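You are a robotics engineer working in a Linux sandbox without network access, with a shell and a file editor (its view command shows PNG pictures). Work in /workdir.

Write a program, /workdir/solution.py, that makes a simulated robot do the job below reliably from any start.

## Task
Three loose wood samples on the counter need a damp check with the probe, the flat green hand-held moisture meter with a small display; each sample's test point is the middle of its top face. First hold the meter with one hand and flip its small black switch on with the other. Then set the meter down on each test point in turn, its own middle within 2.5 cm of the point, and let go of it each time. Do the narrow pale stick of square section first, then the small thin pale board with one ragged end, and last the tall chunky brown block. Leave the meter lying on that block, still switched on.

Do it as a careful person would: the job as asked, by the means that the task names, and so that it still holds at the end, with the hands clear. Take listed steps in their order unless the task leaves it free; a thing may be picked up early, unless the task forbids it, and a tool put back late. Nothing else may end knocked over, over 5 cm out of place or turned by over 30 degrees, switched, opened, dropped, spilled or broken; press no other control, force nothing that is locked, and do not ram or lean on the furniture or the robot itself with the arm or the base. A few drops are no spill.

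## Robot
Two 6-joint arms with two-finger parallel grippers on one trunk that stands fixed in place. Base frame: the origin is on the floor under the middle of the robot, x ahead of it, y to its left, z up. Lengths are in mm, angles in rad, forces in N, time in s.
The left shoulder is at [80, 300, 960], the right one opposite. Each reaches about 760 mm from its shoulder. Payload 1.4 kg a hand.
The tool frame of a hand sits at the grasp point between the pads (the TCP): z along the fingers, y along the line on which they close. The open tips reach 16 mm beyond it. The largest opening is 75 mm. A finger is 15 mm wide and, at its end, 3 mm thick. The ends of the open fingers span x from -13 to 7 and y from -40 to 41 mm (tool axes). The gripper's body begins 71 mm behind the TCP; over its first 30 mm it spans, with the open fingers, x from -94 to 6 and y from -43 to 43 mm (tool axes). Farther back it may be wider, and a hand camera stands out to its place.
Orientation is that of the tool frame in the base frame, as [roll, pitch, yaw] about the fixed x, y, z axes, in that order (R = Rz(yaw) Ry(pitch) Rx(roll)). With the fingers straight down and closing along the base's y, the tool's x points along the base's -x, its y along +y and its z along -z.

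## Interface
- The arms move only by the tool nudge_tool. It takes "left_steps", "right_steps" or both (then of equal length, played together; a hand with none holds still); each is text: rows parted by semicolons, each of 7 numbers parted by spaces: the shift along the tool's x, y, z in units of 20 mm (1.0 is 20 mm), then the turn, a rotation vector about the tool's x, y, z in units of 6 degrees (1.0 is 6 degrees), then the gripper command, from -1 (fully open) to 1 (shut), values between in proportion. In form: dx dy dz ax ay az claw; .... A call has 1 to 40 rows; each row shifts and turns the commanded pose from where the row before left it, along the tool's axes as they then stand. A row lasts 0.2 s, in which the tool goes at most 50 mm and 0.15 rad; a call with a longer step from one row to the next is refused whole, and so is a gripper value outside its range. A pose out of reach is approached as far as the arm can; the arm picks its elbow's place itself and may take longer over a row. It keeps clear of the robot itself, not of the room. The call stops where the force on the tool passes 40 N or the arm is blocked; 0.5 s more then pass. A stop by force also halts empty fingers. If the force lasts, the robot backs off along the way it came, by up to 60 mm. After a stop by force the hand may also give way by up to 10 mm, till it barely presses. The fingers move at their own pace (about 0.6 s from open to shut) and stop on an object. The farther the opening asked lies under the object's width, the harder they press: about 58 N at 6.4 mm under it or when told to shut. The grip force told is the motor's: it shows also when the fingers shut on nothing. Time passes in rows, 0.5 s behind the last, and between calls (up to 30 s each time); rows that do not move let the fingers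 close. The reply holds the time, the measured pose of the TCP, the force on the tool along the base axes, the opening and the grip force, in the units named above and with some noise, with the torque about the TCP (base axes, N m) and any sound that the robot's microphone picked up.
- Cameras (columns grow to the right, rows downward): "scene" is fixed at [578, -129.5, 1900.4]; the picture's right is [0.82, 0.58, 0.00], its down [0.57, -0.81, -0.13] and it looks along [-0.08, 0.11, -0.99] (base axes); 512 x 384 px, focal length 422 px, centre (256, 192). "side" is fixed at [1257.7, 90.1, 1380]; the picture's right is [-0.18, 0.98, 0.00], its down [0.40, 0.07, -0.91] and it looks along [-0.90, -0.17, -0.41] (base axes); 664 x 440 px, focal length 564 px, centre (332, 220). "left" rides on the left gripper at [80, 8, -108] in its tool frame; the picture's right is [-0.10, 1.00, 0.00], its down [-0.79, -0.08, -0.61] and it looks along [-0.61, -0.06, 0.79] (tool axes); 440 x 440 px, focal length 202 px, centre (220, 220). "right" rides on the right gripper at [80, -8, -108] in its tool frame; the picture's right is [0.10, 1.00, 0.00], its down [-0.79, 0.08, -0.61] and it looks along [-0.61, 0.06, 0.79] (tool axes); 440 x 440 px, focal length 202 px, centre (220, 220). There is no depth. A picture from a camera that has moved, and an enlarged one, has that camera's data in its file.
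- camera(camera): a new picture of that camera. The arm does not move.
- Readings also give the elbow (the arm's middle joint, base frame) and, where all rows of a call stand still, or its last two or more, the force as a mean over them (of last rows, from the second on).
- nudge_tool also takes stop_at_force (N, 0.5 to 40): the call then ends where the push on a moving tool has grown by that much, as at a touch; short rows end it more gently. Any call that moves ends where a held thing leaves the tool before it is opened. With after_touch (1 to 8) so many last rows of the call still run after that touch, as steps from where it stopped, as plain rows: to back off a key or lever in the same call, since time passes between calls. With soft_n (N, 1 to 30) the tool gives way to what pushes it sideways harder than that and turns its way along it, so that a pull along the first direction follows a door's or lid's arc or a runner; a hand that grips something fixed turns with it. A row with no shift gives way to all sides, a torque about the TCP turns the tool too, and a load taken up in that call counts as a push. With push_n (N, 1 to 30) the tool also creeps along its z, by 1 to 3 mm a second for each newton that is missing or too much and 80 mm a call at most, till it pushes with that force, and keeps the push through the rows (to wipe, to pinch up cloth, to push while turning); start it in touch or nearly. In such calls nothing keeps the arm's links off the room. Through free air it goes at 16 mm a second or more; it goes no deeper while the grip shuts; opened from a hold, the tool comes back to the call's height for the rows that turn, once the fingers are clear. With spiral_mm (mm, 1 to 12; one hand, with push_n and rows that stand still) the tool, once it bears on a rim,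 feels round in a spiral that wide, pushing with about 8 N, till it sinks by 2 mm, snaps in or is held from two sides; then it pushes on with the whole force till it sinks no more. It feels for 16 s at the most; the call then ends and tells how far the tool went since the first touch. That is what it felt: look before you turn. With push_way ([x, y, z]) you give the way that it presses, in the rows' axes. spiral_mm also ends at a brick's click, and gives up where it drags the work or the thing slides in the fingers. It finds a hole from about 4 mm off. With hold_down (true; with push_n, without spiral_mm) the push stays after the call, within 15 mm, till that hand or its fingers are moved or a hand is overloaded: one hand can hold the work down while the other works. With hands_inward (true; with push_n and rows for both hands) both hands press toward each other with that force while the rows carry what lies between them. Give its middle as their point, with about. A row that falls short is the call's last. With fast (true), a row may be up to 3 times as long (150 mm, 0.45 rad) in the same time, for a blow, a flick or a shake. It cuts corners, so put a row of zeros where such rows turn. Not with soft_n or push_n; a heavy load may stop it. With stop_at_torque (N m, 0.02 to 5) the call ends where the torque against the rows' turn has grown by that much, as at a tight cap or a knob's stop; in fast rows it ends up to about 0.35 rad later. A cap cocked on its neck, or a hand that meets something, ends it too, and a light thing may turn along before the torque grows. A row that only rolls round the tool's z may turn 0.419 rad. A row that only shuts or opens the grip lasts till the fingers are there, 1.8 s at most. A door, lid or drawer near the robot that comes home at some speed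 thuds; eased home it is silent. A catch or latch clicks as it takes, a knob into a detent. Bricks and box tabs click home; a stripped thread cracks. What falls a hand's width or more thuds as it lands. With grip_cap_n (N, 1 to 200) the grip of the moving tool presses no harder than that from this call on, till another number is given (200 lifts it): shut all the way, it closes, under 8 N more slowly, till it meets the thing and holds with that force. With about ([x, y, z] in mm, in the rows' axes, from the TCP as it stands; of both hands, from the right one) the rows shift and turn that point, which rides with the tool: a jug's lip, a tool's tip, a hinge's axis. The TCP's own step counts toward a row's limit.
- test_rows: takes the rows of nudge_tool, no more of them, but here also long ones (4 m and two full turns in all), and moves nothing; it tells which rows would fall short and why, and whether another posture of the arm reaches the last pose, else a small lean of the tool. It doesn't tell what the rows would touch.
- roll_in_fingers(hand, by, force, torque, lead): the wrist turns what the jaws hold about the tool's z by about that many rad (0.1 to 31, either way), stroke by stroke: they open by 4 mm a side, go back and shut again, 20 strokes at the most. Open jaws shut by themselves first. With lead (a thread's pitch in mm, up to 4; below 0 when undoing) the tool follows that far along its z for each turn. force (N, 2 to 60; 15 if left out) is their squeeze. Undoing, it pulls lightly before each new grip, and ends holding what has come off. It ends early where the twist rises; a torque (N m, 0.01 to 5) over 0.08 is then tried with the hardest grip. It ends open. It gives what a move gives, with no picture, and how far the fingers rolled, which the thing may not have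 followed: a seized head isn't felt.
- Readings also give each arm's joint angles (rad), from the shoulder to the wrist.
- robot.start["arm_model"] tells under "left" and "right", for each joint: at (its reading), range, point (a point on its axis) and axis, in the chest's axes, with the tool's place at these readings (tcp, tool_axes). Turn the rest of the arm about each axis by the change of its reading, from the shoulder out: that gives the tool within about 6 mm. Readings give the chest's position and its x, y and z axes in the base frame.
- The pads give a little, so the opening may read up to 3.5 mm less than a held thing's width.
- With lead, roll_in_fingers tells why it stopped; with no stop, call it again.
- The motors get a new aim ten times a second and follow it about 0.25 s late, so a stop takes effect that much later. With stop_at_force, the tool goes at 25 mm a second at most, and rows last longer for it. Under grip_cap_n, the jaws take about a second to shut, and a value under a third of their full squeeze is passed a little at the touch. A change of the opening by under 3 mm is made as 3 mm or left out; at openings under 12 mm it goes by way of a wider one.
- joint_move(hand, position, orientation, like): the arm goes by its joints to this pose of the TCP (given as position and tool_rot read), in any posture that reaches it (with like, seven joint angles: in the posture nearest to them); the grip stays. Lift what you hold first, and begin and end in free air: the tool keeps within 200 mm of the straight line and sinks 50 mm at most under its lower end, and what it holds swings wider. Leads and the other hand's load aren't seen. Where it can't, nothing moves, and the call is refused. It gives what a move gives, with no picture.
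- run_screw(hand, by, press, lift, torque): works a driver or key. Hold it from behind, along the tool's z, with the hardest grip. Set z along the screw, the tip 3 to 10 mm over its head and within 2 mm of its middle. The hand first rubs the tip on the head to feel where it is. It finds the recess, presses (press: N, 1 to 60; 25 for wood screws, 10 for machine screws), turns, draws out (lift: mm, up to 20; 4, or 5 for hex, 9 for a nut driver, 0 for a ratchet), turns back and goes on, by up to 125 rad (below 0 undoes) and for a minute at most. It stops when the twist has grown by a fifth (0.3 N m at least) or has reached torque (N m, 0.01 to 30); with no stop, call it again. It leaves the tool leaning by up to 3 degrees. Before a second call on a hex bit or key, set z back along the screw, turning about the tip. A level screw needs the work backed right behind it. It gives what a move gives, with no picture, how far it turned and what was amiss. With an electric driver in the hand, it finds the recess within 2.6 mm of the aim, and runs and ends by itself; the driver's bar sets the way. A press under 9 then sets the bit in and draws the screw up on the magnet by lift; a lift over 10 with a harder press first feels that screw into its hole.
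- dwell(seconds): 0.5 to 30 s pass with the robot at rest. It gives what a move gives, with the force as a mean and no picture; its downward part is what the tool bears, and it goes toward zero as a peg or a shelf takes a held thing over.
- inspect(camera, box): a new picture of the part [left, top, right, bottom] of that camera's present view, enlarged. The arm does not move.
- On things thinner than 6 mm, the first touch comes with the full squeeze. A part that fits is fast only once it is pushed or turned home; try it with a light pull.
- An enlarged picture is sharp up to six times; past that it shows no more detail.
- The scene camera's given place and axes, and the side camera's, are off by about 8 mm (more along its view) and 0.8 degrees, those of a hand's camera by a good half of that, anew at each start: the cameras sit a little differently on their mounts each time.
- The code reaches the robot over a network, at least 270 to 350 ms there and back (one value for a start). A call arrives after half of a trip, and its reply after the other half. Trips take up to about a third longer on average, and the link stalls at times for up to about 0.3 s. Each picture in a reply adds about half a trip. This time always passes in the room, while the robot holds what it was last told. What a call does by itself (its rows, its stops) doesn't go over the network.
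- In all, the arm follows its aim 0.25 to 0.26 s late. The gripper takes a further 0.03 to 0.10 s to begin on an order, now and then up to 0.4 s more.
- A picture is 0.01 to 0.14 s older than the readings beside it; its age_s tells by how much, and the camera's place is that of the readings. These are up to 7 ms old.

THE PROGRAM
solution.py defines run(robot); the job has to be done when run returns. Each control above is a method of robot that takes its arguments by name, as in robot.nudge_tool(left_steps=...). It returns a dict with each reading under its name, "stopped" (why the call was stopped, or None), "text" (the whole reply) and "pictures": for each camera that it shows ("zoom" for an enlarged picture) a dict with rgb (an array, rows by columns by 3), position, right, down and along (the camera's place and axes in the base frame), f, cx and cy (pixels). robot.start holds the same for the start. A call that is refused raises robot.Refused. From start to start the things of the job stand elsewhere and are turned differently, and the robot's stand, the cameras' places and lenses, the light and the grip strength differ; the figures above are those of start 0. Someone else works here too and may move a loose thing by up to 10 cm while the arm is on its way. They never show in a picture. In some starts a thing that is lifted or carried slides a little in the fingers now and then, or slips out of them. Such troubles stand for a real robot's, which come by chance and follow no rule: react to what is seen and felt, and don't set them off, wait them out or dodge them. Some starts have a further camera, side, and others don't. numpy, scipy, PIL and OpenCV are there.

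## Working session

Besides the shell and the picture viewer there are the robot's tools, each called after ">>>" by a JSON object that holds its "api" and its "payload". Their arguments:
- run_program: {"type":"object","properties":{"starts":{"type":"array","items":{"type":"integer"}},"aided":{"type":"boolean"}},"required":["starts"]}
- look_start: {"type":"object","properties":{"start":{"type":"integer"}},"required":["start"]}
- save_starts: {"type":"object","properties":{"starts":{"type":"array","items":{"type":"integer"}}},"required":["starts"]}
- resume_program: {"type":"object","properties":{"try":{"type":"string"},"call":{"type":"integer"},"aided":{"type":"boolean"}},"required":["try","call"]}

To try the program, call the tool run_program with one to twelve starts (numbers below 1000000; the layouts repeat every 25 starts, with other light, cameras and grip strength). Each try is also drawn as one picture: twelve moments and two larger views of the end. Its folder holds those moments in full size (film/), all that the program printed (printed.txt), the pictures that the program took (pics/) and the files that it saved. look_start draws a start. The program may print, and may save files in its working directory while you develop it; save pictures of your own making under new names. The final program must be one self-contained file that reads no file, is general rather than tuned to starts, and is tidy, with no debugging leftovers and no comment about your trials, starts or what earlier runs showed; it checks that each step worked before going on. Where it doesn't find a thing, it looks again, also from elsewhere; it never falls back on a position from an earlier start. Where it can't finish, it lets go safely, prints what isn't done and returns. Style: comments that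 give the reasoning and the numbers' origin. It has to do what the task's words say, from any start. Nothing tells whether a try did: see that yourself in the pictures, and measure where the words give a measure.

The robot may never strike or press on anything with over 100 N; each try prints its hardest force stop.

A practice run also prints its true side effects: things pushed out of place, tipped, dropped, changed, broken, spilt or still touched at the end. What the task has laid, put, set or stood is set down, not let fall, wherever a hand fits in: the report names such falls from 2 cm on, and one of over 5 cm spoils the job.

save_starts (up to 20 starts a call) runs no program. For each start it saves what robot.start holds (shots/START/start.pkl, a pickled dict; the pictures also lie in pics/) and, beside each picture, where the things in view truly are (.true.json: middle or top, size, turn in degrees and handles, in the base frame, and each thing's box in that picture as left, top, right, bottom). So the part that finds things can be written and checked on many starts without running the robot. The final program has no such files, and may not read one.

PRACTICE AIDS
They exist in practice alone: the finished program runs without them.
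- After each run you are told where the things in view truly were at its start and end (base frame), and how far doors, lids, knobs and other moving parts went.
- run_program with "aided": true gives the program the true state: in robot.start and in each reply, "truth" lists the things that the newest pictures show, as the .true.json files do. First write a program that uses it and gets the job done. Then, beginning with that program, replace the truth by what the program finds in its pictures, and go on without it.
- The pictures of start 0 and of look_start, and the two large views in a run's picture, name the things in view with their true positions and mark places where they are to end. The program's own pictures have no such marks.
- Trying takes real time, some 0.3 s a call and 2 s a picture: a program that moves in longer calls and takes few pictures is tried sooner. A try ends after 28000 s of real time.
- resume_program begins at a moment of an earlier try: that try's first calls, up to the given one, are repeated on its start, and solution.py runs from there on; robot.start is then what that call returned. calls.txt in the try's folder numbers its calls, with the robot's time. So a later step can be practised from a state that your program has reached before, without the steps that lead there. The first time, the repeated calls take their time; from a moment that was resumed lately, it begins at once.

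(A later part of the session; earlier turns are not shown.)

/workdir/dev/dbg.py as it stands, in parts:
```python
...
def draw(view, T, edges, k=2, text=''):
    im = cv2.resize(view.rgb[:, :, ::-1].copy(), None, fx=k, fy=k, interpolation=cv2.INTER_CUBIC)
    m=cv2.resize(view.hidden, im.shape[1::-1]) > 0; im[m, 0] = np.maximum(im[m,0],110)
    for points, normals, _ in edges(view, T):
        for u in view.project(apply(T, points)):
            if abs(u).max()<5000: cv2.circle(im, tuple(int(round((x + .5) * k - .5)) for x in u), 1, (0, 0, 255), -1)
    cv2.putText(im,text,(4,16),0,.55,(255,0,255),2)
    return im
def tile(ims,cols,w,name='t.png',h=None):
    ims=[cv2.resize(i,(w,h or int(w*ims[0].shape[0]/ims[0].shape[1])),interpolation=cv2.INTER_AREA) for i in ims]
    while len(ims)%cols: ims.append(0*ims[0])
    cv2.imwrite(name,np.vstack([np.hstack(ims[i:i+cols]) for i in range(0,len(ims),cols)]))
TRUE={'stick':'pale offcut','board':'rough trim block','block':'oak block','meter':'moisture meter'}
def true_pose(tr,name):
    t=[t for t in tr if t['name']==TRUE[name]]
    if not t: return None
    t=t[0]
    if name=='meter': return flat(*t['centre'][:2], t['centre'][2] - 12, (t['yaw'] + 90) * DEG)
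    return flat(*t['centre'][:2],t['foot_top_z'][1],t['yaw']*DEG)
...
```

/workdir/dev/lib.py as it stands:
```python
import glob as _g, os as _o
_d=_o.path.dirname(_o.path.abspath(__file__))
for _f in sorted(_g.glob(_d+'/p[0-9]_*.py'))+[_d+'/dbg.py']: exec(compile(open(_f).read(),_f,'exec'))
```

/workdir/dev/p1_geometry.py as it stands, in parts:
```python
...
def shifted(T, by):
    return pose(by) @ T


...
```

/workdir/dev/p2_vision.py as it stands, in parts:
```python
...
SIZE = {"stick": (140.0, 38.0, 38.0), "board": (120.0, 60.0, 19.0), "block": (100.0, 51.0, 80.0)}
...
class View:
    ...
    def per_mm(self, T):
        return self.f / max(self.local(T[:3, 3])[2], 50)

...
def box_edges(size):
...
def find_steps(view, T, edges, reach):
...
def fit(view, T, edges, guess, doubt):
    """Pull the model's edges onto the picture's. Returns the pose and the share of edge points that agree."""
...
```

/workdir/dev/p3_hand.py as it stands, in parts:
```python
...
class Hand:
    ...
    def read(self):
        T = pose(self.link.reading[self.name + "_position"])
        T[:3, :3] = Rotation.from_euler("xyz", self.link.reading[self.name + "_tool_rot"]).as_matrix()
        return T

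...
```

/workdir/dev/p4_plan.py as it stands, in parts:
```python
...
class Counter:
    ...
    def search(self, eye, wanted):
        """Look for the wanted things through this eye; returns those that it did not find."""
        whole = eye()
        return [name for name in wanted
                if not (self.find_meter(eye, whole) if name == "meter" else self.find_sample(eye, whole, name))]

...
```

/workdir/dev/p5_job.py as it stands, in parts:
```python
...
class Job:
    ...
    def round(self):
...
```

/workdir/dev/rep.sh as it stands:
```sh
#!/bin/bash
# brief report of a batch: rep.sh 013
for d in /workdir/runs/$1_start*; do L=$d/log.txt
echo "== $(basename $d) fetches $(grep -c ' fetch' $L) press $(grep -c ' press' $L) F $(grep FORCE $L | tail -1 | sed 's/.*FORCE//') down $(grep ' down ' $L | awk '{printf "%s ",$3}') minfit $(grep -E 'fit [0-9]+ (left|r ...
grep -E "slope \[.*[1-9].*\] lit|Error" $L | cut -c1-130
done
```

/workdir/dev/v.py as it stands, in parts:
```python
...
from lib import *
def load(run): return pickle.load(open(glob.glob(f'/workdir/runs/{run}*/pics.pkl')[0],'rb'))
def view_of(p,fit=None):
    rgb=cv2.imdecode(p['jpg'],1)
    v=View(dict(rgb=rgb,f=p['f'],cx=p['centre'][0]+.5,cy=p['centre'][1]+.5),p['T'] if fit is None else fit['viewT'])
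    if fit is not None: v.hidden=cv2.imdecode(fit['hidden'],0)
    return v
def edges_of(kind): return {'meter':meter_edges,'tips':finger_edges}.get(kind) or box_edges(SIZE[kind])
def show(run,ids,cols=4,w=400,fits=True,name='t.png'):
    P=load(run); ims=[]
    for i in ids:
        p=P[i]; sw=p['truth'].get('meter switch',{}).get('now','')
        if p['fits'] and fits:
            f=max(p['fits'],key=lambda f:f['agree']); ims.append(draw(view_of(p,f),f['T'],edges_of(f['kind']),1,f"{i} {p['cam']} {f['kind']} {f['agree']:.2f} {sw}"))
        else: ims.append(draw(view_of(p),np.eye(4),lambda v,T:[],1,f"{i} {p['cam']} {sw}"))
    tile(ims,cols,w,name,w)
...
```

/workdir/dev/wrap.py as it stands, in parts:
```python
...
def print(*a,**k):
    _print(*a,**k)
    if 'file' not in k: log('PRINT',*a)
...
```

>>> {"api": "run_program", "payload": {"starts": [1,3,4,5,7,8,9,13], "aided": true}}

```text
start 1: the program ran to its end; ended at 25 s after 18 calls; force stops 0; side effects: none; picture: runs/013_start1/film.png
truly, at the start (base frame, mm): moisture meter middle [549.0, 146.0, 912.0], turned -90.0 degrees; meter switch middle [504.0, 146.0, 929.0], turned to -0.0 degrees (shut 0.0, open 50.0); pale offcut middle [737.0, 292.0, 919.0], turned 123.0 degrees; rough trim block middle [596.0, -76.0, 909.0], turned -71.0 degrees; oak block middle [626.0, -314.0, 940.0], turned 81.0 degrees; left bar drawer middle [723.0, 280.0, 760.0], slid to 0.0 (shut 0.0, open 360.0); middle bar drawer middle [723.0, -224.0, 760.0], slid to 0.0 (shut 0.0, open 360.0); pen switch middle [780.0, 173.0, 924.0], turned to -0.0 degrees (shut 0.0, open 50.0); voltage pen middle [781.0, 118.0, 910.0], turned -90.0 degrees; staple gun middle [807.0, -173.0, 912.0], turned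 -90.0 degrees
truly, at the end (base frame, mm): moisture meter middle [549.0, 146.0, 912.0], turned -90.0 degrees; meter switch middle [504.0, 146.0, 929.0], turned to -0.0 degrees (shut 0.0, open 50.0); pale offcut middle [737.0, 292.0, 919.0], turned 123.0 degrees; rough trim block middle [596.0, -76.0, 909.0], turned -71.0 degrees; oak block middle [626.0, -314.0, 940.0], turned 81.0 degrees; pen switch middle [780.0, 173.0, 924.0], turned to -0.0 degrees (shut 0.0, open 50.0); voltage pen middle [781.0, 118.0, 910.0], turned -90.0 degrees; left bar drawer middle [723.0, 280.0, 760.0], slid to 0.0 (shut 0.0, open 360.0); battery flap middle [845.0, 100.0, 935.0], turned to -0.0 degrees (shut 0.0, open 110.0)
truly, parts that move: meter switch turns from 0 (shut) to 50 (open) degrees: -0 at the start, -0 to -0 on the way, -0 at the end; left bar drawer slides from 0 (shut) to 360 (open) mm: 0 at the start, 0 to 0 on the way, 0 at the end; middle bar drawer slides from 0 (shut) to 360 (open) mm: 0 at the start, 0 to 0 on the way, 0 at the end; pen switch turns from 0 (shut) to 50 (open) degrees: -0 at the start, -0 to -0 on the way, -0 at the end; battery flap turns from 0 (shut) to 110 (open) degrees: -0 at the start, -0 to -0 on the way, -0 at the end
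py", line 682, in room
    return np.minimum(self.gaps(points), points[..., 2].min(-1) - COUNTER_Z)
                      ~~~~~~~~~^^^^^^^^
  File "solution.py", line 675, in gaps
    gap = np.hypot(self.lookup(self.from_clutter, points), np.maximum(points[..., 2] - CLUTTER_Z, 0)) + 3
                               ^^^^^^^^^^^^^^^^^
AttributeError: 'Counter' object has no attribute 'from_clutter'

start 3: the program ran to its end; ended at 60 s after 45 calls; force stops 0; side effects: moisture meter is still touched; picture: runs/013_start3/film.png
truly, at the start (base frame, mm): moisture meter middle [561.0, 19.0, 912.0], turned -90.0 degrees; meter switch middle [516.0, 19.0, 929.0], turned to -0.0 degrees (shut 0.0, open 50.0); pale offcut middle [520.0, 183.0, 919.0], turned 128.0 degrees; rough trim block middle [486.0, -56.0, 909.0], turned 4.0 degrees; oak block middle [505.0, -154.0, 940.0], turned 150.0 degrees; left bar drawer middle [623.0, 280.0, 760.0], slid to 0.0 (shut 0.0, open 360.0); middle bar drawer middle [623.0, -224.0, 760.0], slid to 0.0 (shut 0.0, open 360.0); pen switch middle [680.0, 173.0, 924.0], turned to -0.0 degrees (shut 0.0, open 50.0); voltage pen middle [681.0, 118.0, 910.0], turned -90.0 degrees; staple gun middle [707.0, -173.0, 912.0], turned -90.0 degrees
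truly, at the end (base frame, mm): moisture meter middle [480.0, 51.0, 920.0], turned -90.0 degrees; meter switch middle [435.0, 51.0, 938.0], turned to -0.0 degrees (shut 0.0, open 50.0); pale offcut middle [520.0, 183.0, 919.0], turned 128.0 degrees; rough trim block middle [486.0, -56.0, 909.0], turned 4.0 degrees; oak block middle [505.0, -154.0, 940.0], turned 150.0 degrees; voltage pen middle [681.0, 118.0, 910.0], turned -90.0 degrees; nine volt battery middle [690.0, -7.0, 908.0], turned -90.0 degrees; pen switch middle [680.0, 173.0, 924.0], turned to -0.0 degrees (shut 0.0, open 50.0); battery flap middle [745.0, 100.0, 935.0], turned to -0.0 degrees (shut 0.0, open 110.0); smoke detector middle [780.0, 100.0, 916.0], turned -90.0 degrees; staple gun middle [707.0, -173.0, 912.0], turned -90.0 degrees; detector test button middle [802.0, 100.0, 936.0], slid to -0.0 (shut 0.0, open 3.0); left bar drawer middle [623.0, 280.0, 760.0], slid to 0.0 (shut 0.0, open 360.0); middle bar drawer middle [623.0, -224.0, 760.0], slid to 0.0 (shut 0.0, open 360.0); staple lever middle [771.0, -178.0, 912.0], turned to -0.0 degrees (shut 0.0, open 18.0); pack release button middle [779.0, 315.0, 911.0], turned to -0.0 degrees (shut 0.0, open 18.0)
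truly, parts that move: meter switch turns from 0 (shut) to 50 (open) degrees: -0 at the start, -0 to -0 on the way, -0 at the end; left bar drawer slides from 0 (shut) to 360 (open) mm: 0 at the start, 0 to 0 on the way, 0 at the end; middle bar drawer slides from 0 (shut) to 360 (open) mm: 0 at the start, 0 to 0 on the way, 0 at the end; pen switch turns from 0 (shut) to 50 (open) degrees: -0 at the start, -0 to -0 on the way, -0 at the end; battery flap turns from 0 (shut) to 110 (open) degrees: -0 at the start, -0 to -0 on the way, -0 at the end; detector test button slides from 0 (shut) to 3 (open) mm: -0 at the start, -0 to -0 on the way, -0 at the end; staple lever turns from 0 (shut) to 18 (open) degrees: -0 at the start, -0 to -0 on the way, -0 at the end; pack release button turns from 0 (shut) to 18 (open) degrees: -0 at the start, -0 to -0 on the way, -0 at the end
line 1287, in g
    log(name,*[x.name if isinstance(x,Hand) else (six(x) if isinstance(x,np.ndarray) else x) for x in a])
                                                  ~~~^^^
  File "solution.py", line 1236, in six
    def six(D): return np.r_[D[:3,3],rotvec(D)/DEG].round(1)
                             ~^^^^^^
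IndexError: too many indices for array: array is 1-dimensional, but 2 were indexed

start 4: the program ran to its end; ended at 80 s after 53 calls; force stops 0; side effects: moisture meter is still touched; picture: runs/013_start4/film.png
truly, at the start (base frame, mm): moisture meter middle [606.0, 17.0, 912.0], turned -90.0 degrees; meter switch middle [561.0, 17.0, 929.0], turned to -0.0 degrees (shut 0.0, open 50.0); pale offcut middle [543.0, 199.0, 919.0], turned 113.0 degrees; rough trim block middle [527.0, -140.0, 909.0], turned 81.0 degrees; oak block middle [591.0, -258.0, 940.0], turned 177.0 degrees; middle bar drawer middle [723.0, -324.0, 760.0], slid to 0.0 (shut 0.0, open 360.0); left bar drawer middle [723.0, 181.0, 760.0], slid to 0.0 (shut 0.0, open 360.0); staple gun middle [807.0, -273.0, 912.0], turned -90.0 degrees; nine volt battery middle [790.0, -107.0, 908.0], turned -90.0 degrees; pen switch middle [780.0, 73.0, 924.0], turned to -0.0 degrees (shut 0.0, open 50.0)
truly, at the end (base frame, mm): moisture meter middle [570.0, 339.0, 916.0], turned -90.0 degrees; meter switch middle [526.0, 340.0, 935.0], turned to -0.0 degrees (shut 0.0, open 50.0); pale offcut middle [543.0, 199.0, 919.0], turned 113.0 degrees; rough trim block middle [527.0, -140.0, 909.0], turned 81.0 degrees; oak block middle [591.0, -258.0, 940.0], turned 177.0 degrees; left bar drawer middle [723.0, 181.0, 760.0], slid to 0.0 (shut 0.0, open 360.0); pack release button middle [879.0, 215.0, 911.0], turned to -0.0 degrees (shut 0.0, open 18.0); pen switch middle [780.0, 73.0, 924.0], turned to -0.0 degrees (shut 0.0, open 50.0); voltage pen middle [781.0, 18.0, 910.0], turned -90.0 degrees; battery pack middle [935.0, 215.0, 928.0], turned -90.0 degrees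; battery flap middle [845.0, 0.0, 935.0], turned to -0.0 degrees (shut 0.0, open 110.0)
truly, parts that move: meter switch turns from 0 (shut) to 50 (open) degrees: -0 at the start, -0 to -0 on the way, -0 at the end; middle bar drawer slides from 0 (shut) to 360 (open) mm: 0 at the start, 0 to 0 on the way, 0 at the end; left bar drawer slides from 0 (shut) to 360 (open) mm: 0 at the start, 0 to 0 on the way, 0 at the end; pen switch turns from 0 (shut) to 50 (open) degrees: -0 at the start, -0 to -0 on the way, -0 at the end; battery flap turns from 0 (shut) to 110 (open) degrees: -0 at the start, -0 to -0 on the way, -0 at the end; detector test button slides from 0 (shut) to 3 (open) mm: -0 at the start, -0 to -0 on the way, -0 at the end; pack release button turns from 0 (shut) to 18 (open) degrees: -0 at the start, -0 to -0 on the way, -0 at the end; staple lever turns from 0 (shut) to 18 (open) degrees: -0 at the start, -0 to -0 on the way, -0 at the end
Setback: the meter is not where it was
line 1287, in g
    log(name,*[x.name if isinstance(x,Hand) else (six(x) if isinstance(x,np.ndarray) else x) for x in a])
                                                  ~~~^^^
  File "solution.py", line 1236, in six
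    def six(D): return np.r_[D[:3,3],rotvec(D)/DEG].round(1)
                             ~^^^^^^
IndexError: too many indices for array: array is 1-dimensional, but 2 were indexed

start 5: the program ran to its end; ended at 125 s after 86 calls; force stops 0; side effects: moisture meter is still touched; picture: runs/013_start5/film.png
truly, at the start (base frame, mm): moisture meter middle [558.0, 208.0, 912.0], turned -90.0 degrees; meter switch middle [513.0, 208.0, 929.0], turned to -0.0 degrees (shut 0.0, open 50.0); pale offcut middle [580.0, 404.0, 919.0], turned -38.0 degrees; rough trim block middle [486.0, -38.0, 909.0], turned 158.0 degrees; oak block middle [504.0, -170.0, 940.0], turned -18.0 degrees; left bar drawer middle [623.0, 331.0, 760.0], slid to 0.0 (shut 0.0, open 360.0); middle bar drawer middle [623.0, -174.0, 760.0], slid to 0.0 (shut 0.0, open 360.0); pen switch middle [680.0, 223.0, 924.0], turned to -0.0 degrees (shut 0.0, open 50.0); voltage pen middle [681.0, 168.0, 910.0], turned -90.0 degrees; staple gun middle [707.0, -123.0, 912.0], turned -90.0 degrees
truly, at the end (base frame, mm): moisture meter middle [584.0, 407.0, 951.0], turned -72.0 degrees; meter switch middle [547.0, 395.0, 968.0], turned to 50.0 degrees (shut 0.0, open 50.0); pale offcut middle [580.0, 404.0, 919.0], turned -38.0 degrees; rough trim block middle [486.0, -38.0, 909.0], turned 158.0 degrees; oak block middle [504.0, -170.0, 940.0], turned -18.0 degrees; pack release button middle [779.0, 365.0, 911.0], turned to -0.0 degrees (shut 0.0, open 18.0); pen switch middle [680.0, 223.0, 924.0], turned to -0.0 degrees (shut 0.0, open 50.0); left bar drawer middle [623.0, 331.0, 760.0], slid to 0.0 (shut 0.0, open 360.0); battery pack middle [835.0, 365.0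, 928.0], turned -90.0 degrees; voltage pen middle [681.0, 168.0, 910.0], turned -90.0 degrees; battery flap middle [745.0, 150.0, 935.0], turned to -0.0 degrees (shut 0.0, open 110.0); smoke detector middle [780.0, 150.0, 916.0], turned -90.0 degrees; detector test button middle [802.0, 150.0, 936.0], slid to -0.0 (shut 0.0, open 3.0); battery pack middle [960.0, 365.0, 928.0], turned -90.0 degrees; battery charger middle [955.0, 500.0, 926.0], turned -90.0 degrees; nine volt battery middle [690.0, 43.0, 908.0], turned -90.0 degrees
truly, parts that move: meter switch turns from 0 (shut) to 50 (open) degrees: -0 at the start, -0 to 50 on the way, 50 at the end; left bar drawer slides from 0 (shut) to 360 (open) mm: 0 at the start, 0 to 0 on the way, 0 at the end; middle bar drawer slides from 0 (shut) to 360 (open) mm: 0 at the start, 0 to 0 on the way, 0 at the end; pen switch turns from 0 (shut) to 50 (open) degrees: -0 at the start, -0 to -0 on the way, -0 at the end; battery flap turns from 0 (shut) to 110 (open) degrees: -0 at the start, -0 to -0 on the way, -0 at the end; detector test button slides from 0 (shut) to 3 (open) mm: -0 at the start, -0 to -0 on the way, -0 at the end; pack release button turns from 0 (shut) to 18 (open) degrees: -0 at the start, -0 to -0 on the way, -0 at the end; staple lever turns from 0 (shut) to 18 (open) degrees: -0 at the start, -0 to -0 on the way, -0 at the end
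line 1287, in g
    log(name,*[x.name if isinstance(x,Hand) else (six(x) if isinstance(x,np.ndarray) else x) for x in a])
                                                  ~~~^^^
  File "solution.py", line 1236, in six
    def six(D): return np.r_[D[:3,3],rotvec(D)/DEG].round(1)
                             ~^^^^^^
IndexError: too many indices for array: array is 1-dimensional, but 2 were indexed

start 7: the program ran to its end; ended at 120 s after 87 calls; force stops 0; side effects: moisture meter is still touched; picture: runs/013_start7/film.png
truly, at the start (base frame, mm): moisture meter middle [479.0, 176.0, 912.0], turned -90.0 degrees; meter switch middle [434.0, 176.0, 929.0], turned to -0.0 degrees (shut 0.0, open 50.0); pale offcut middle [516.0, 332.0, 919.0], turned -84.0 degrees; rough trim block middle [518.0, 46.0, 909.0], turned 56.0 degrees; oak block middle [538.0, -289.0, 940.0], turned 66.0 degrees; middle bar drawer middle [573.0, -224.0, 760.0], slid to 0.0 (shut 0.0, open 360.0); left bar drawer middle [573.0, 280.0, 760.0], slid to 0.0 (shut 0.0, open 360.0); pen switch middle [630.0, 173.0, 924.0], turned to -0.0 degrees (shut 0.0, open 50.0); voltage pen middle [631.0, 118.0, 910.0], turned -90.0 degrees; staple gun middle [657.0, -173.0, 912.0], turned -90.0 degrees; nine volt battery middle [640.0, -7.0, 908.0], turned -90.0 degrees; battery flap middle [695.0, 100.0, 935.0], turned to -0.0 degrees (shut 0.0, open 110.0); staple lever middle [721.0, -178.0, 912.0], turned to -0.0 degrees (shut 0.0, open 18.0); pack release button middle [729.0, 315.0, 911.0], turned to -0.0 degrees (shut 0.0, open 18.0)
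truly, at the end (base frame, mm): moisture meter middle [517.0, 334.0, 955.0], turned -91.0 degrees; meter switch middle [479.0, 334.0, 973.0], turned to 50.0 degrees (shut 0.0, open 50.0); pale offcut middle [516.0, 332.0, 919.0], turned -84.0 degrees; rough trim block middle [518.0, 46.0, 909.0], turned 56.0 degrees; oak block middle [538.0, -289.0, 940.0], turned 66.0 degrees; pen switch middle [630.0, 173.0, 924.0], turned to -0.0 degrees (shut 0.0, open 50.0); pack release button middle [729.0, 315.0, 911.0], turned to -0.0 degrees (shut 0.0, open 18.0); left bar drawer middle [573.0, 280.0, 760.0], slid to 0.0 (shut 0.0, open 360.0); voltage pen middle [631.0, 118.0, 910.0], turned -90.0 degrees; battery pack middle [785.0, 315.0, 928.0], turned -90.0 degrees; battery flap middle [695.0, 100.0, 935.0], turned to -0.0 degrees (shut 0.0, open 110.0); smoke detector middle [730.0, 100.0, 916.0], turned -90.0 degrees; detector test button middle [752.0, 100.0, 936.0], slid to -0.0 (shut 0.0, open 3.0); nine volt battery middle [640.0, -7.0, 908.0], turned -90.0 degrees; battery pack middle [910.0, 315.0, 928.0], turned -90.0 degrees; battery charger middle [905.0, 450.0, 926.0], turned -90.0 degrees
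truly, parts that move: meter switch turns from 0 (shut) to 50 (open) degrees: -0 at the start, -0 to 50 on the way, 50 at the end; middle bar drawer slides from 0 (shut) to 360 (open) mm: 0 at the start, 0 to 0 on the way, 0 at the end; left bar drawer slides from 0 (shut) to 360 (open) mm: 0 at the start, 0 to 0 on the way, 0 at the end; pen switch turns from 0 (shut) to 50 (open) degrees: -0 at the start, -0 to -0 on the way, -0 at the end; battery flap turns from 0 (shut) to 110 (open) degrees: -0 at the start, -0 to -0 on the way, -0 at the end; staple lever turns from 0 (shut) to 18 (open) degrees: -0 at the start, -0 to -0 on the way, -0 at the end; pack release button turns from 0 (shut) to 18 (open) degrees: -0 at the start, -0 to -0 on the way, -0 at the end; detector test button slides from 0 (shut) to 3 (open) mm: -0 at the start, -0 to -0 on the way, -0 at the end
line 1287, in g
    log(name,*[x.name if isinstance(x,Hand) else (six(x) if isinstance(x,np.ndarray) else x) for x in a])
                                                  ~~~^^^
  File "solution.py", line 1236, in six
    def six(D): return np.r_[D[:3,3],rotvec(D)/DEG].round(1)
                             ~^^^^^^
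IndexError: too many indices for array: array is 1-dimensional, but 2 were indexed

start 8: the program ran to its end; ended at 119 s after 82 calls; force stops 0; side effects: moisture meter is still touched; picture: runs/013_start8/film.png
truly, at the start (base frame, mm): moisture meter middle [547.0, 120.0, 912.0], turned -90.0 degrees; meter switch middle [502.0, 120.0, 929.0], turned to -0.0 degrees (shut 0.0, open 50.0); pale offcut middle [486.0, 380.0, 919.0], turned -61.0 degrees; rough trim block middle [430.0, -3.0, 909.0], turned -66.0 degrees; oak block middle [553.0, -67.0, 940.0], turned 46.0 degrees; left bar drawer middle [623.0, 331.0, 760.0], slid to 0.0 (shut 0.0, open 360.0); middle bar drawer middle [623.0, -174.0, 760.0], slid to 0.0 (shut 0.0, open 360.0); pen switch middle [680.0, 223.0, 924.0], turned to -0.0 degrees (shut 0.0, open 50.0); voltage pen middle [681.0, 168.0, 910.0], turned -90.0 degrees; staple gun middle [707.0, -123.0, 912.0], turned -90.0 degrees
truly, at the end (base frame, mm): moisture meter middle [490.0, 383.0, 955.0], turned -102.0 degrees; meter switch middle [452.0, 391.0, 972.0], turned to 50.0 degrees (shut 0.0, open 50.0); pale offcut middle [486.0, 380.0, 919.0], turned -61.0 degrees; rough trim block middle [430.0, -3.0, 909.0], turned -66.0 degrees; oak block middle [553.0, -67.0, 940.0], turned 46.0 degrees; pen switch middle [680.0, 223.0, 924.0], turned to -0.0 degrees (shut 0.0, open 50.0); left bar drawer middle [623.0, 331.0, 760.0], slid to 0.0 (shut 0.0, open 360.0); voltage pen middle [681.0, 168.0, 910.0], turned -90.0 degrees; pack release button middle [779.0, 365.0, 911.0], turned to -0.0 degrees (shut 0.0, open 18.0); battery pack middle [835.0, 365.0, 928.0], turned -90.0 degrees; battery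 flap middle [745.0, 150.0, 935.0], turned to -0.0 degrees (shut 0.0, open 110.0); smoke detector middle [780.0, 150.0, 916.0], turned -90.0 degrees; detector test button middle [802.0, 150.0, 936.0], slid to -0.0 (shut 0.0, open 3.0); nine volt battery middle [690.0, 43.0, 908.0], turned -90.0 degrees
truly, parts that move: meter switch turns from 0 (shut) to 50 (open) degrees: -0 at the start, -0 to 50 on the way, 50 at the end; left bar drawer slides from 0 (shut) to 360 (open) mm: 0 at the start, 0 to 0 on the way, 0 at the end; middle bar drawer slides from 0 (shut) to 360 (open) mm: 0 at the start, 0 to 0 on the way, 0 at the end; pen switch turns from 0 (shut) to 50 (open) degrees: -0 at the start, -0 to -0 on the way, -0 at the end; battery flap turns from 0 (shut) to 110 (open) degrees: -0 at the start, -0 to -0 on the way, -0 at the end; detector test button slides from 0 (shut) to 3 (open) mm: -0 at the start, -0 to -0 on the way, -0 at the end; staple lever turns from 0 (shut) to 18 (open) degrees: -0 at the start, -0 to -0 on the way, -0 at the end; pack release button turns from 0 (shut) to 18 (open) degrees: -0 at the start, -0 to -0 on the way, -0 at the end
line 1287, in g
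    log(name,*[x.name if isinstance(x,Hand) else (six(x) if isinstance(x,np.ndarray) else x) for x in a])
                                                  ~~~^^^
  File "solution.py", line 1236, in six
    def six(D): return np.r_[D[:3,3],rotvec(D)/DEG].round(1)
                             ~^^^^^^
IndexError: too many indices for array: array is 1-dimensional, but 2 were indexed

start 9: the program ran to its end; ended at 126 s after 87 calls; force stops 0; side effects: moisture meter is still touched; picture: runs/013_start9/film.png
truly, at the start (base frame, mm): moisture meter middle [566.0, 94.0, 912.0], turned -90.0 degrees; meter switch middle [521.0, 94.0, 929.0], turned to -0.0 degrees (shut 0.0, open 50.0); pale offcut middle [461.0, 221.0, 919.0], turned 95.0 degrees; rough trim block middle [586.0, -85.0, 909.0], turned 155.0 degrees; oak block middle [604.0, -288.0, 940.0], turned -112.0 degrees; middle bar drawer middle [623.0, -274.0, 760.0], slid to 0.0 (shut 0.0, open 360.0); left bar drawer middle [623.0, 230.0, 760.0], slid to 0.0 (shut 0.0, open 360.0); staple gun middle [707.0, -223.0, 912.0], turned -90.0 degrees; pen switch middle [680.0, 123.0, 924.0], turned to -0.0 degrees (shut 0.0, open 50.0); voltage pen middle [681.0, 68.0, 910.0], turned -90.0 degrees
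truly, at the end (base frame, mm): moisture meter middle [466.0, 225.0, 955.0], turned -102.0 degrees; meter switch middle [428.0, 232.0, 973.0], turned to 50.0 degrees (shut 0.0, open 50.0); pale offcut middle [461.0, 221.0, 919.0], turned 95.0 degrees; rough trim block middle [586.0, -85.0, 909.0], turned 155.0 degrees; oak block middle [604.0, -288.0, 940.0], turned -112.0 degrees; pen switch middle [680.0, 123.0, 924.0], turned to -0.0 degrees (shut 0.0, open 50.0); left bar drawer middle [623.0, 230.0, 760.0], slid to 0.0 (shut 0.0, open 360.0); voltage pen middle [681.0, 68.0, 910.0], turned -90.0 degrees; pack release button middle [779.0, 265.0, 911.0], turned to -0.0 degrees (shut 0.0, open 18.0); battery flap middle [745.0, 50.0, 935.0], turned to -0.0 degrees (shut 0.0, open 110.0); nine volt battery middle [690.0, -57.0, 908.0], turned -90.0 degrees; smoke detector middle [780.0, 50.0, 916.0], turned -90.0 degrees; battery pack middle [835.0, 265.0, 928.0], turned -90.0 degrees; detector test button middle [802.0, 50.0, 936.0], slid to -0.0 (shut 0.0, open 3.0)
truly, parts that move: meter switch turns from 0 (shut) to 50 (open) degrees: -0 at the start, -0 to 50 on the way, 50 at the end; middle bar drawer slides from 0 (shut) to 360 (open) mm: 0 at the start, 0 to 0 on the way, 0 at the end; left bar drawer slides from 0 (shut) to 360 (open) mm: 0 at the start, 0 to 0 on the way, 0 at the end; pen switch turns from 0 (shut) to 50 (open) degrees: -0 at the start, -0 to -0 on the way, -0 at the end; battery flap turns from 0 (shut) to 110 (open) degrees: -0 at the start, -0 to -0 on the way, -0 at the end; detector test button slides from 0 (shut) to 3 (open) mm: -0 at the start, -0 to -0 on the way, -0 at the end; pack release button turns from 0 (shut) to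 18 (open) degrees: -0 at the start, -0 to -0 on the way, -0 at the end; staple lever turns from 0 (shut) to 18 (open) degrees: -0 at the start, -0 to -0 on the way, -0 at the end
line 1287, in g
    log(name,*[x.name if isinstance(x,Hand) else (six(x) if isinstance(x,np.ndarray) else x) for x in a])
                                                  ~~~^^^
  File "solution.py", line 1236, in six
    def six(D): return np.r_[D[:3,3],rotvec(D)/DEG].round(1)
                             ~^^^^^^
IndexError: too many indices for array: array is 1-dimensional, but 2 were indexed

start 13: the program ran to its end; ended at 63 s after 48 calls; force stops 0; side effects: moisture meter is still touched; picture: runs/013_start13/film.png
truly, at the start (base frame, mm): moisture meter middle [626.0, 69.0, 912.0], turned -90.0 degrees; meter switch middle [581.0, 69.0, 929.0], turned to -0.0 degrees (shut 0.0, open 50.0); pale offcut middle [715.0, 151.0, 919.0], turned 4.0 degrees; rough trim block middle [604.0, -58.0, 909.0], turned 84.0 degrees; oak block middle [587.0, -202.0, 940.0], turned 136.0 degrees; middle bar drawer middle [773.0, -274.0, 760.0], slid to 0.0 (shut 0.0, open 360.0); left bar drawer middle [773.0, 230.0, 760.0], slid to 0.0 (shut 0.0, open 360.0)
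truly, at the end (base frame, mm): moisture meter middle [611.0, 214.0, 921.0], turned -69.0 degrees; meter switch middle [570.0, 197.0, 938.0], turned to -0.0 degrees (shut 0.0, open 50.0); pale offcut middle [715.0, 151.0, 919.0], turned 4.0 degrees; rough trim block middle [604.0, -58.0, 909.0], turned 84.0 degrees; oak block middle [587.0, -202.0, 940.0], turned 136.0 degrees; left bar drawer middle [773.0, 230.0, 760.0], slid to 0.0 (shut 0.0, open 360.0); pen switch middle [830.0, 123.0, 924.0], turned to -0.0 degrees (shut 0.0, open 50.0); voltage pen middle [831.0, 68.0, 910.0], turned -90.0 degrees; battery flap middle [895.0, 50.0, 935.0], turned to -0.0 degrees (shut 0.0, open 110.0); pack release button middle [929.0, 265.0, 911.0], turned to -0.0 degrees (shut 0.0, open 18.0); nine volt battery middle [840.0, -57.0, 908.0], turned -90.0 degrees; smoke detector middle [930.0, 50.0, 916.0], turned -90.0 degrees; detector test button middle [952.0, 50.0, 936.0], slid to -0.0 (shut 0.0, open 3.0); battery pack middle [985.0, 265.0, 928.0], turned -90.0 degrees
truly, parts that move: meter switch turns from 0 (shut) to 50 (open) degrees: -0 at the start, -0 to -0 on the way, -0 at the end; middle bar drawer slides from 0 (shut) to 360 (open) mm: 0 at the start, 0 to 0 on the way, 0 at the end; left bar drawer slides from 0 (shut) to 360 (open) mm: 0 at the start, 0 to 0 on the way, 0 at the end; pen switch turns from 0 (shut) to 50 (open) degrees: -0 at the start, -0 to -0 on the way, -0 at the end; battery flap turns from 0 (shut) to 110 (open) degrees: -0 at the start, -0 to -0 on the way, -0 at the end; detector test button slides from 0 (shut) to 3 (open) mm: -0 at the start, -0 to -0 on the way, -0 at the end; pack release button turns from 0 (shut) to 18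 (open) degrees: -0 at the start, -0 to -0 on the way, -0 at the end; staple lever turns from 0 (shut) to 18 (open) degrees: -0 at the start, -0 to -0 on the way, -0 at the end
line 1287, in g
    log(name,*[x.name if isinstance(x,Hand) else (six(x) if isinstance(x,np.ndarray) else x) for x in a])
                                                  ~~~^^^
  File "solution.py", line 1236, in six
    def six(D): return np.r_[D[:3,3],rotvec(D)/DEG].round(1)
                             ~^^^^^^
IndexError: too many indices for array: array is 1-dimensional, but 2 were indexed
```

```bash
cd /workdir/dev; sed -i 's/(six(x) if isinstance(x,np.ndarray) else x)/(six(x) if np.ndim(x)==2 else x)/' wrap.py; grep -v "^ *File\|^    [a-z~]" ../runs/013_start1/log.txt | cut -c1-130 | head -32; ./rep.sh 013 | grep == | cut -c1-150
```

```text
   3.7    fit 0 left tips 0.84 [-4.6 -1.5 -2.6 -0.1 -0.   0.1] 
   8.1    fit 1 right tips 0.85 [-5.4 -0.6  4.6 -0.1 -0.1  0.1] 
  13.9 survey
  13.9    fit 3 scene meter 0.33 [-5.5  0.7  3.8 -0.5  0.   4.7] 
  13.9    fit 3 scene meter 0.37 [ 0.3 -2.1 -4.6 -0.3 -2.1  1. ] 
  13.9    fit 3 scene meter 0.93 [ 4.6  4.2 -7.7 -1.   0.1 -0.2] 
  13.9    fit 3 scene meter 0.93 [ 1.8  2.9 -8.4 -0.9  0.  -0. ] 
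  13.9    ink 3 scene 0.0 -0.0
  13.9    fit 4 scene stick 0.43 [ 2.1 -4.4 -3.6 -0.2 -0.1  2.6] 
  13.9      sample stick agree 0.43 shown 1.00 off 3
  13.9    fit 5 scene stick 0.25 [ 1.1  4.2 -6.9 -0.  -0.  -1.5] 
  13.9      sample stick agree 0.25 shown 1.00 off 400
  13.9    fit 6 scene stick 0.29 [-7.2 -0.8 -2.3 -0.1  0.  -0.5] 
  13.9      sample stick agree 0.29 shown 1.00 off 39
  13.9    fit 7 scene board 0.82 [  2.4  -6.6 -22.9   0.1  -0.   -1.1] 
  13.9      sample board agree 0.82 shown 1.00 off 7
  13.9    fit 8 scene block 0.65 [-3.1 -2.5  0.6 -0.4 -0.   0.4] 
  13.9      sample block agree 0.65 shown 1.00 off 15
  23.1    fit 10 left stick 0.78 [ 3.7 -5.4 -2.9 -0.   0.2 -0.3] 
  23.1      sample stick agree 0.78 shown 1.00 off 14
  23.1 Traceback (most recent call last):
         ~~~~^^^^^^^
    Job(robot).work()
                         ~~~~~~~~~~~~^^^^^^^^^^^^
                      ~~~~~~~~~^^^^^^^^
                               ^^^^^^^^^^^^^^^^^
AttributeError: 'Counter' object has no attribute 'from_clutter'

== 013_start1 fetches 0 press 0 F  down  minfit 0.78 
== 013_start13 fetches 1 press 0 F  down  minfit 
== 013_start3 fetches 1 press 0 F  down  minfit 
== 013_start4 fetches 2 press 0 F  down  minfit 
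== 013_start5 fetches 1 press 1 F  10 pt [-45.7   5.2  36.9] sw 50.0 down  minfit 0.90 
== 013_start7 fetches 1 press 1 F  10 pt [-35.9   3.   37.3] sw 50.0 down  minfit 0.87 
== 013_start8 fetches 1 press 1 F  6 pt [-45.9   6.7  34.4] sw 50.0 down  minfit 0.82 
== 013_start9 fetches 1 press 1 F  10 pt [-42.7  10.   31.1] sw 50.0 down  minfit 0.88 
```

```bash
cd /workdir/dev; python3 v.py 013_start1/ 2,4,8,10 4 400 2>/dev/null || python3 - <<'EOF'
from v import *
import v
v.load=lambda r: pickle.load(open(f'/workdir/runs/{r}/pics.pkl','rb'))
v.show('013_start1',[2,4,8,10],4,400)
EOF
sed -i "s|glob.glob(f'/workdir/runs/{run}\*/pics.pkl')\[0\]|sorted(glob.glob(f'/workdir/runs/{run}*/pics.pkl'),key=len)[0]|" v.py
```

```text
(no output)
```

View /workdir/dev/t.png

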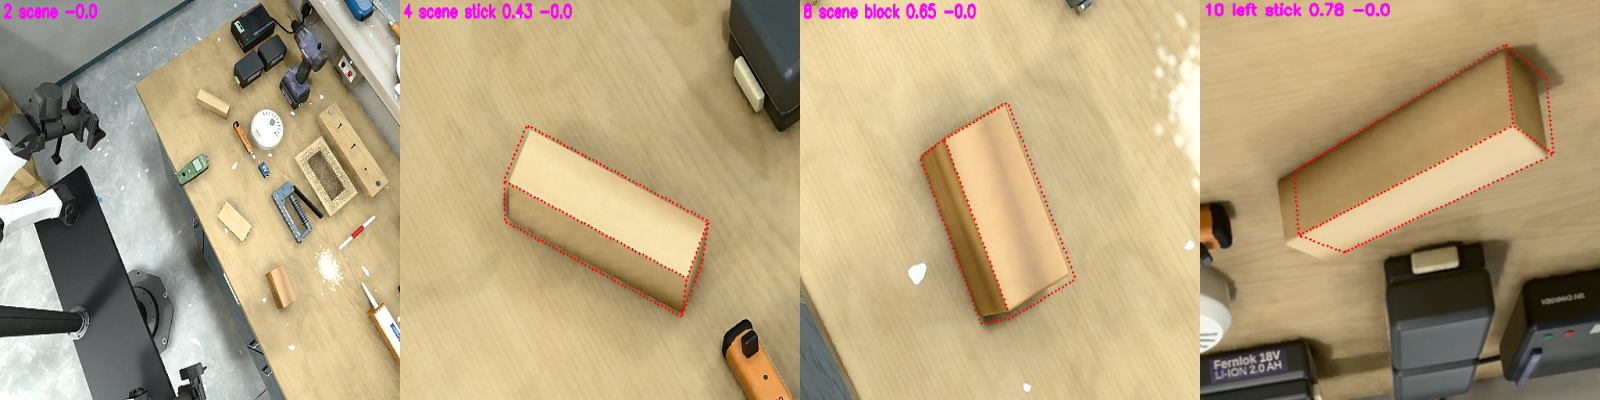

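```bash
cd /workdir/dev; cat > t_loc.py <<'EOF'
from v import *
import sys
def loc2(view, guess, edges, span, doubt):
    best=None; T0=guess
    ray = guess[:3, 3] - view.T[:3, 3]
    f=lambda starts: max((fit(view, T, edges, guess, doubt) for T in starts), key=lambda found: found[1])
    best=f([T for k in (-0.06, 0, 0.06) for T in search(view, shifted(guess, k * ray), edges, span)])
    again=f([T for k in (-0.06,-0.03, 0, 0.03,0.06) for T in search(view, shifted(best[0], k * ray), edges, 12,1)])
    return max(best,again,key=lambda found: found[1])
cases=[]
for d in sorted(glob.glob('/workdir/runs/01[23]_start*')):
    P=pickle.load(open(d+'/pics.pkl','rb')); seen=set()
    for i,p in enumerate(P):
        for f in p['fits']:
            if f['kind'] in SIZE:
                Tt=true_pose(list(p['truth'].values()),f['kind']); good=Tt is not None and np.linalg.norm((Tt-f['guess'])[:2,3])<32
                key=(f['kind'],p['cam'],good,i if not good or p['cam']!='scene' else 0)
                if key not in seen: seen.add(key); cases.append((d[-11:],i,p,f,good))
for name,fn,zs in (('old',locate,1),('old z2',locate,2),('new',loc2,1),('new z2',loc2,2)):
    R={}; t=time.time()
    for d,i,p,f,good in cases:
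        db=np.array(f['doubt'],float); db[2]*=zs
        T,a=fn(view_of(p,f),f['guess'],edges_of(f['kind']),f['span'],db); R.setdefault((p['cam']=='scene',good),[]).append(a)
    print(name,round((time.time()-t)/len(cases),2))
    for k,v in R.items(): print('   ',k,len(v),np.sort(v)[:6],np.mean(v).round(3))
EOF
python3 t_loc.py
```

```text
old 0.1
    (True, np.True_) 31 [0.43 0.6  0.65 0.69 0.71 0.71] 0.805
    (False, np.True_) 14 [0.7  0.73 0.78 0.81 0.82 0.82] 0.85
    (True, np.False_) 14 [0.25 0.29 0.62 0.73 0.73 0.74] 0.691
old z2 0.1
    (True, np.True_) 31 [0.43 0.65 0.69 0.7  0.72 0.74] 0.824
    (False, np.True_) 14 [0.71 0.73 0.78 0.8  0.82 0.82] 0.849
    (True, np.False_) 14 [0.27 0.32 0.61 0.72 0.74 0.74] 0.698
new 0.19
    (True, np.True_) 31 [0.43 0.6  0.65 0.69 0.71 0.71] 0.811
    (False, np.True_) 14 [0.7  0.79 0.81 0.82 0.82 0.83] 0.857
    (True, np.False_) 14 [0.25 0.29 0.62 0.73 0.74 0.74] 0.693
new z2 0.2
    (True, np.True_) 31 [0.44 0.69 0.7  0.73 0.76 0.76] 0.835
    (False, np.True_) 14 [0.71 0.74 0.78 0.8  0.82 0.82] 0.851
    (True, np.False_) 14 [0.29 0.32 0.61 0.72 0.74 0.74] 0.702
```

```bash
cd /workdir/dev; python3 - <<'EOF'
from v import *
P=load('013_start1'); ims=[]
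for i,box in ((4,(110,90,420,330)),(10,(60,30,420,300))):
    p=P[i]; f=p['fits'][0]; v=view_of(p,f)
    im=draw(v,f['T'],edges_of('stick'),3); pts,n,seen,st=find_steps(v,f['T'],edges_of('stick'),7.5)
    for u in seen: cv2.circle(im,tuple(int((x+.5)*3) for x in u),1,(255,0,0),-1)
    ims.append(im[box[1]*3:box[3]*3,box[0]*3:box[2]*3]); print(v.per_mm(f['T']),st.mean())
print([ (t['name'],t.get('size')) for t in P[10]['truth'].values() if t['name'] in TRUE.values()])
tile(ims,2,800)
EOF
```

```text
1.8225470799330503 0.9991451
2.074046861238026 0.96425724
[('moisture meter', [54.0, 145.0, 24.0]), ('pale offcut', [140.0, 38.0, 38.0]), ('rough trim block', [120.0, 60.0, 19.0]), ('oak block', [100.0, 51.0, 80.0])]
```

View /workdir/dev/t.png

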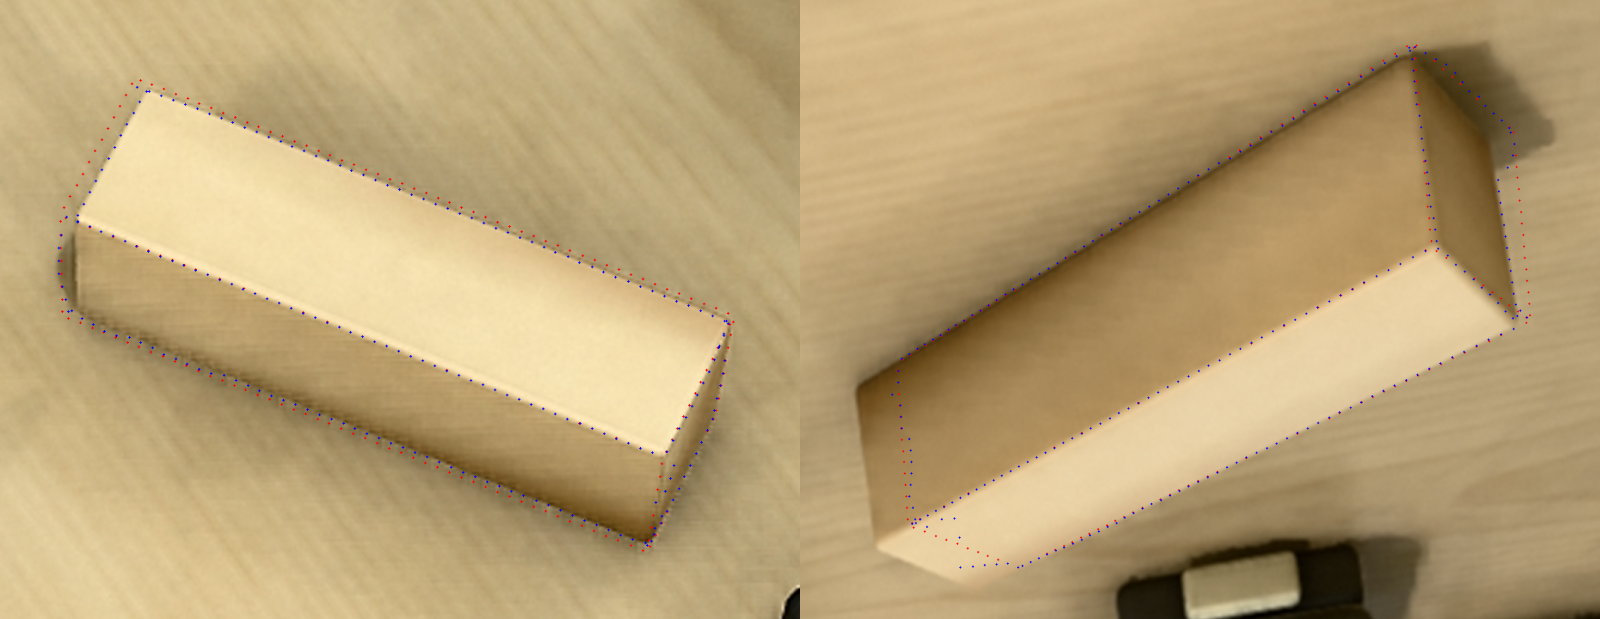

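```bash
cd /workdir/dev; cat > t_dim.py <<'EOF'
exec(open('t_loc.py').read().split('for name,fn')[0])
for kind in SIZE:
    cs=[(view_of(p,f),f) for d,i,p,f,good in cases if f['kind']==kind and (good or f['agree']>.5)]
    res=[]
    for dl in (0,-1.5):
      for dw in (1,0,-1,-2):
        for dh in (0,-1,-2):
            e=box_edges(np.array(SIZE[kind])+(dl,dw,dh)); a=[]
            for v,f in cs:
                db=np.array(f['doubt'],float); db[2]*=2.5
                a.append(max(fit(v,shifted(f['T'],k*(f['T']-v.T)[:3,3]),e,f['guess'],db)[1] for k in (-.03,0,.03)))
            res.append((np.mean(a).round(3),np.min(a).round(2),dl,dw,dh))
    print(kind,len(cs),[tuple(map(float,r)) for r in sorted(res)[::-1][:5]],[tuple(map(float,r)) for r in res if r[2:]==(0,0,0)])
EOF
python3 t_dim.py
```

```text
stick 19 [(0.8799999952316284, 0.7799999713897705, -1.5, -1.0, -2.0), (0.8799999952316284, 0.7699999809265137, 0.0, -1.0, -1.0), (0.8759999871253967, 0.7599999904632568, -1.5, -1.0, 0.0), (0.8759999871253967, 0.7599999904632568, -1.5, -1.0, -1.0), (0.871999979019165, 0.7699999809265137, 0.0, -1.0, -2.0)] [(0.8410000205039978, 0.4300000071525574, 0.0, 0.0, 0.0)]
board 19 [(0.7950000166893005, 0.6000000238418579, 0.0, 1.0, 0.0), (0.7879999876022339, 0.6299999952316284, -1.5, -1.0, 0.0), (0.7870000004768372, 0.6100000143051147, 0.0, 0.0, 0.0), (0.7820000052452087, 0.6200000047683716, -1.5, 0.0, 0.0), (0.781000018119812, 0.5899999737739563, -1.5, 0.0, -2.0)] [(0.7870000004768372, 0.6100000143051147, 0.0, 0.0, 0.0)]
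block 19 [(0.8560000061988831, 0.7799999713897705, -1.5, -2.0, -2.0), (0.8539999723434448, 0.7799999713897705, -1.5, -2.0, 0.0), (0.8539999723434448, 0.7799999713897705, -1.5, -2.0, -1.0), (0.8510000109672546, 0.7699999809265137, 0.0, -1.0, 0.0), (0.8489999771118164, 0.7099999785423279, 0.0, -1.0, -2.0)] [(0.8339999914169312, 0.7400000095367432, 0.0, 0.0, 0.0)]
```

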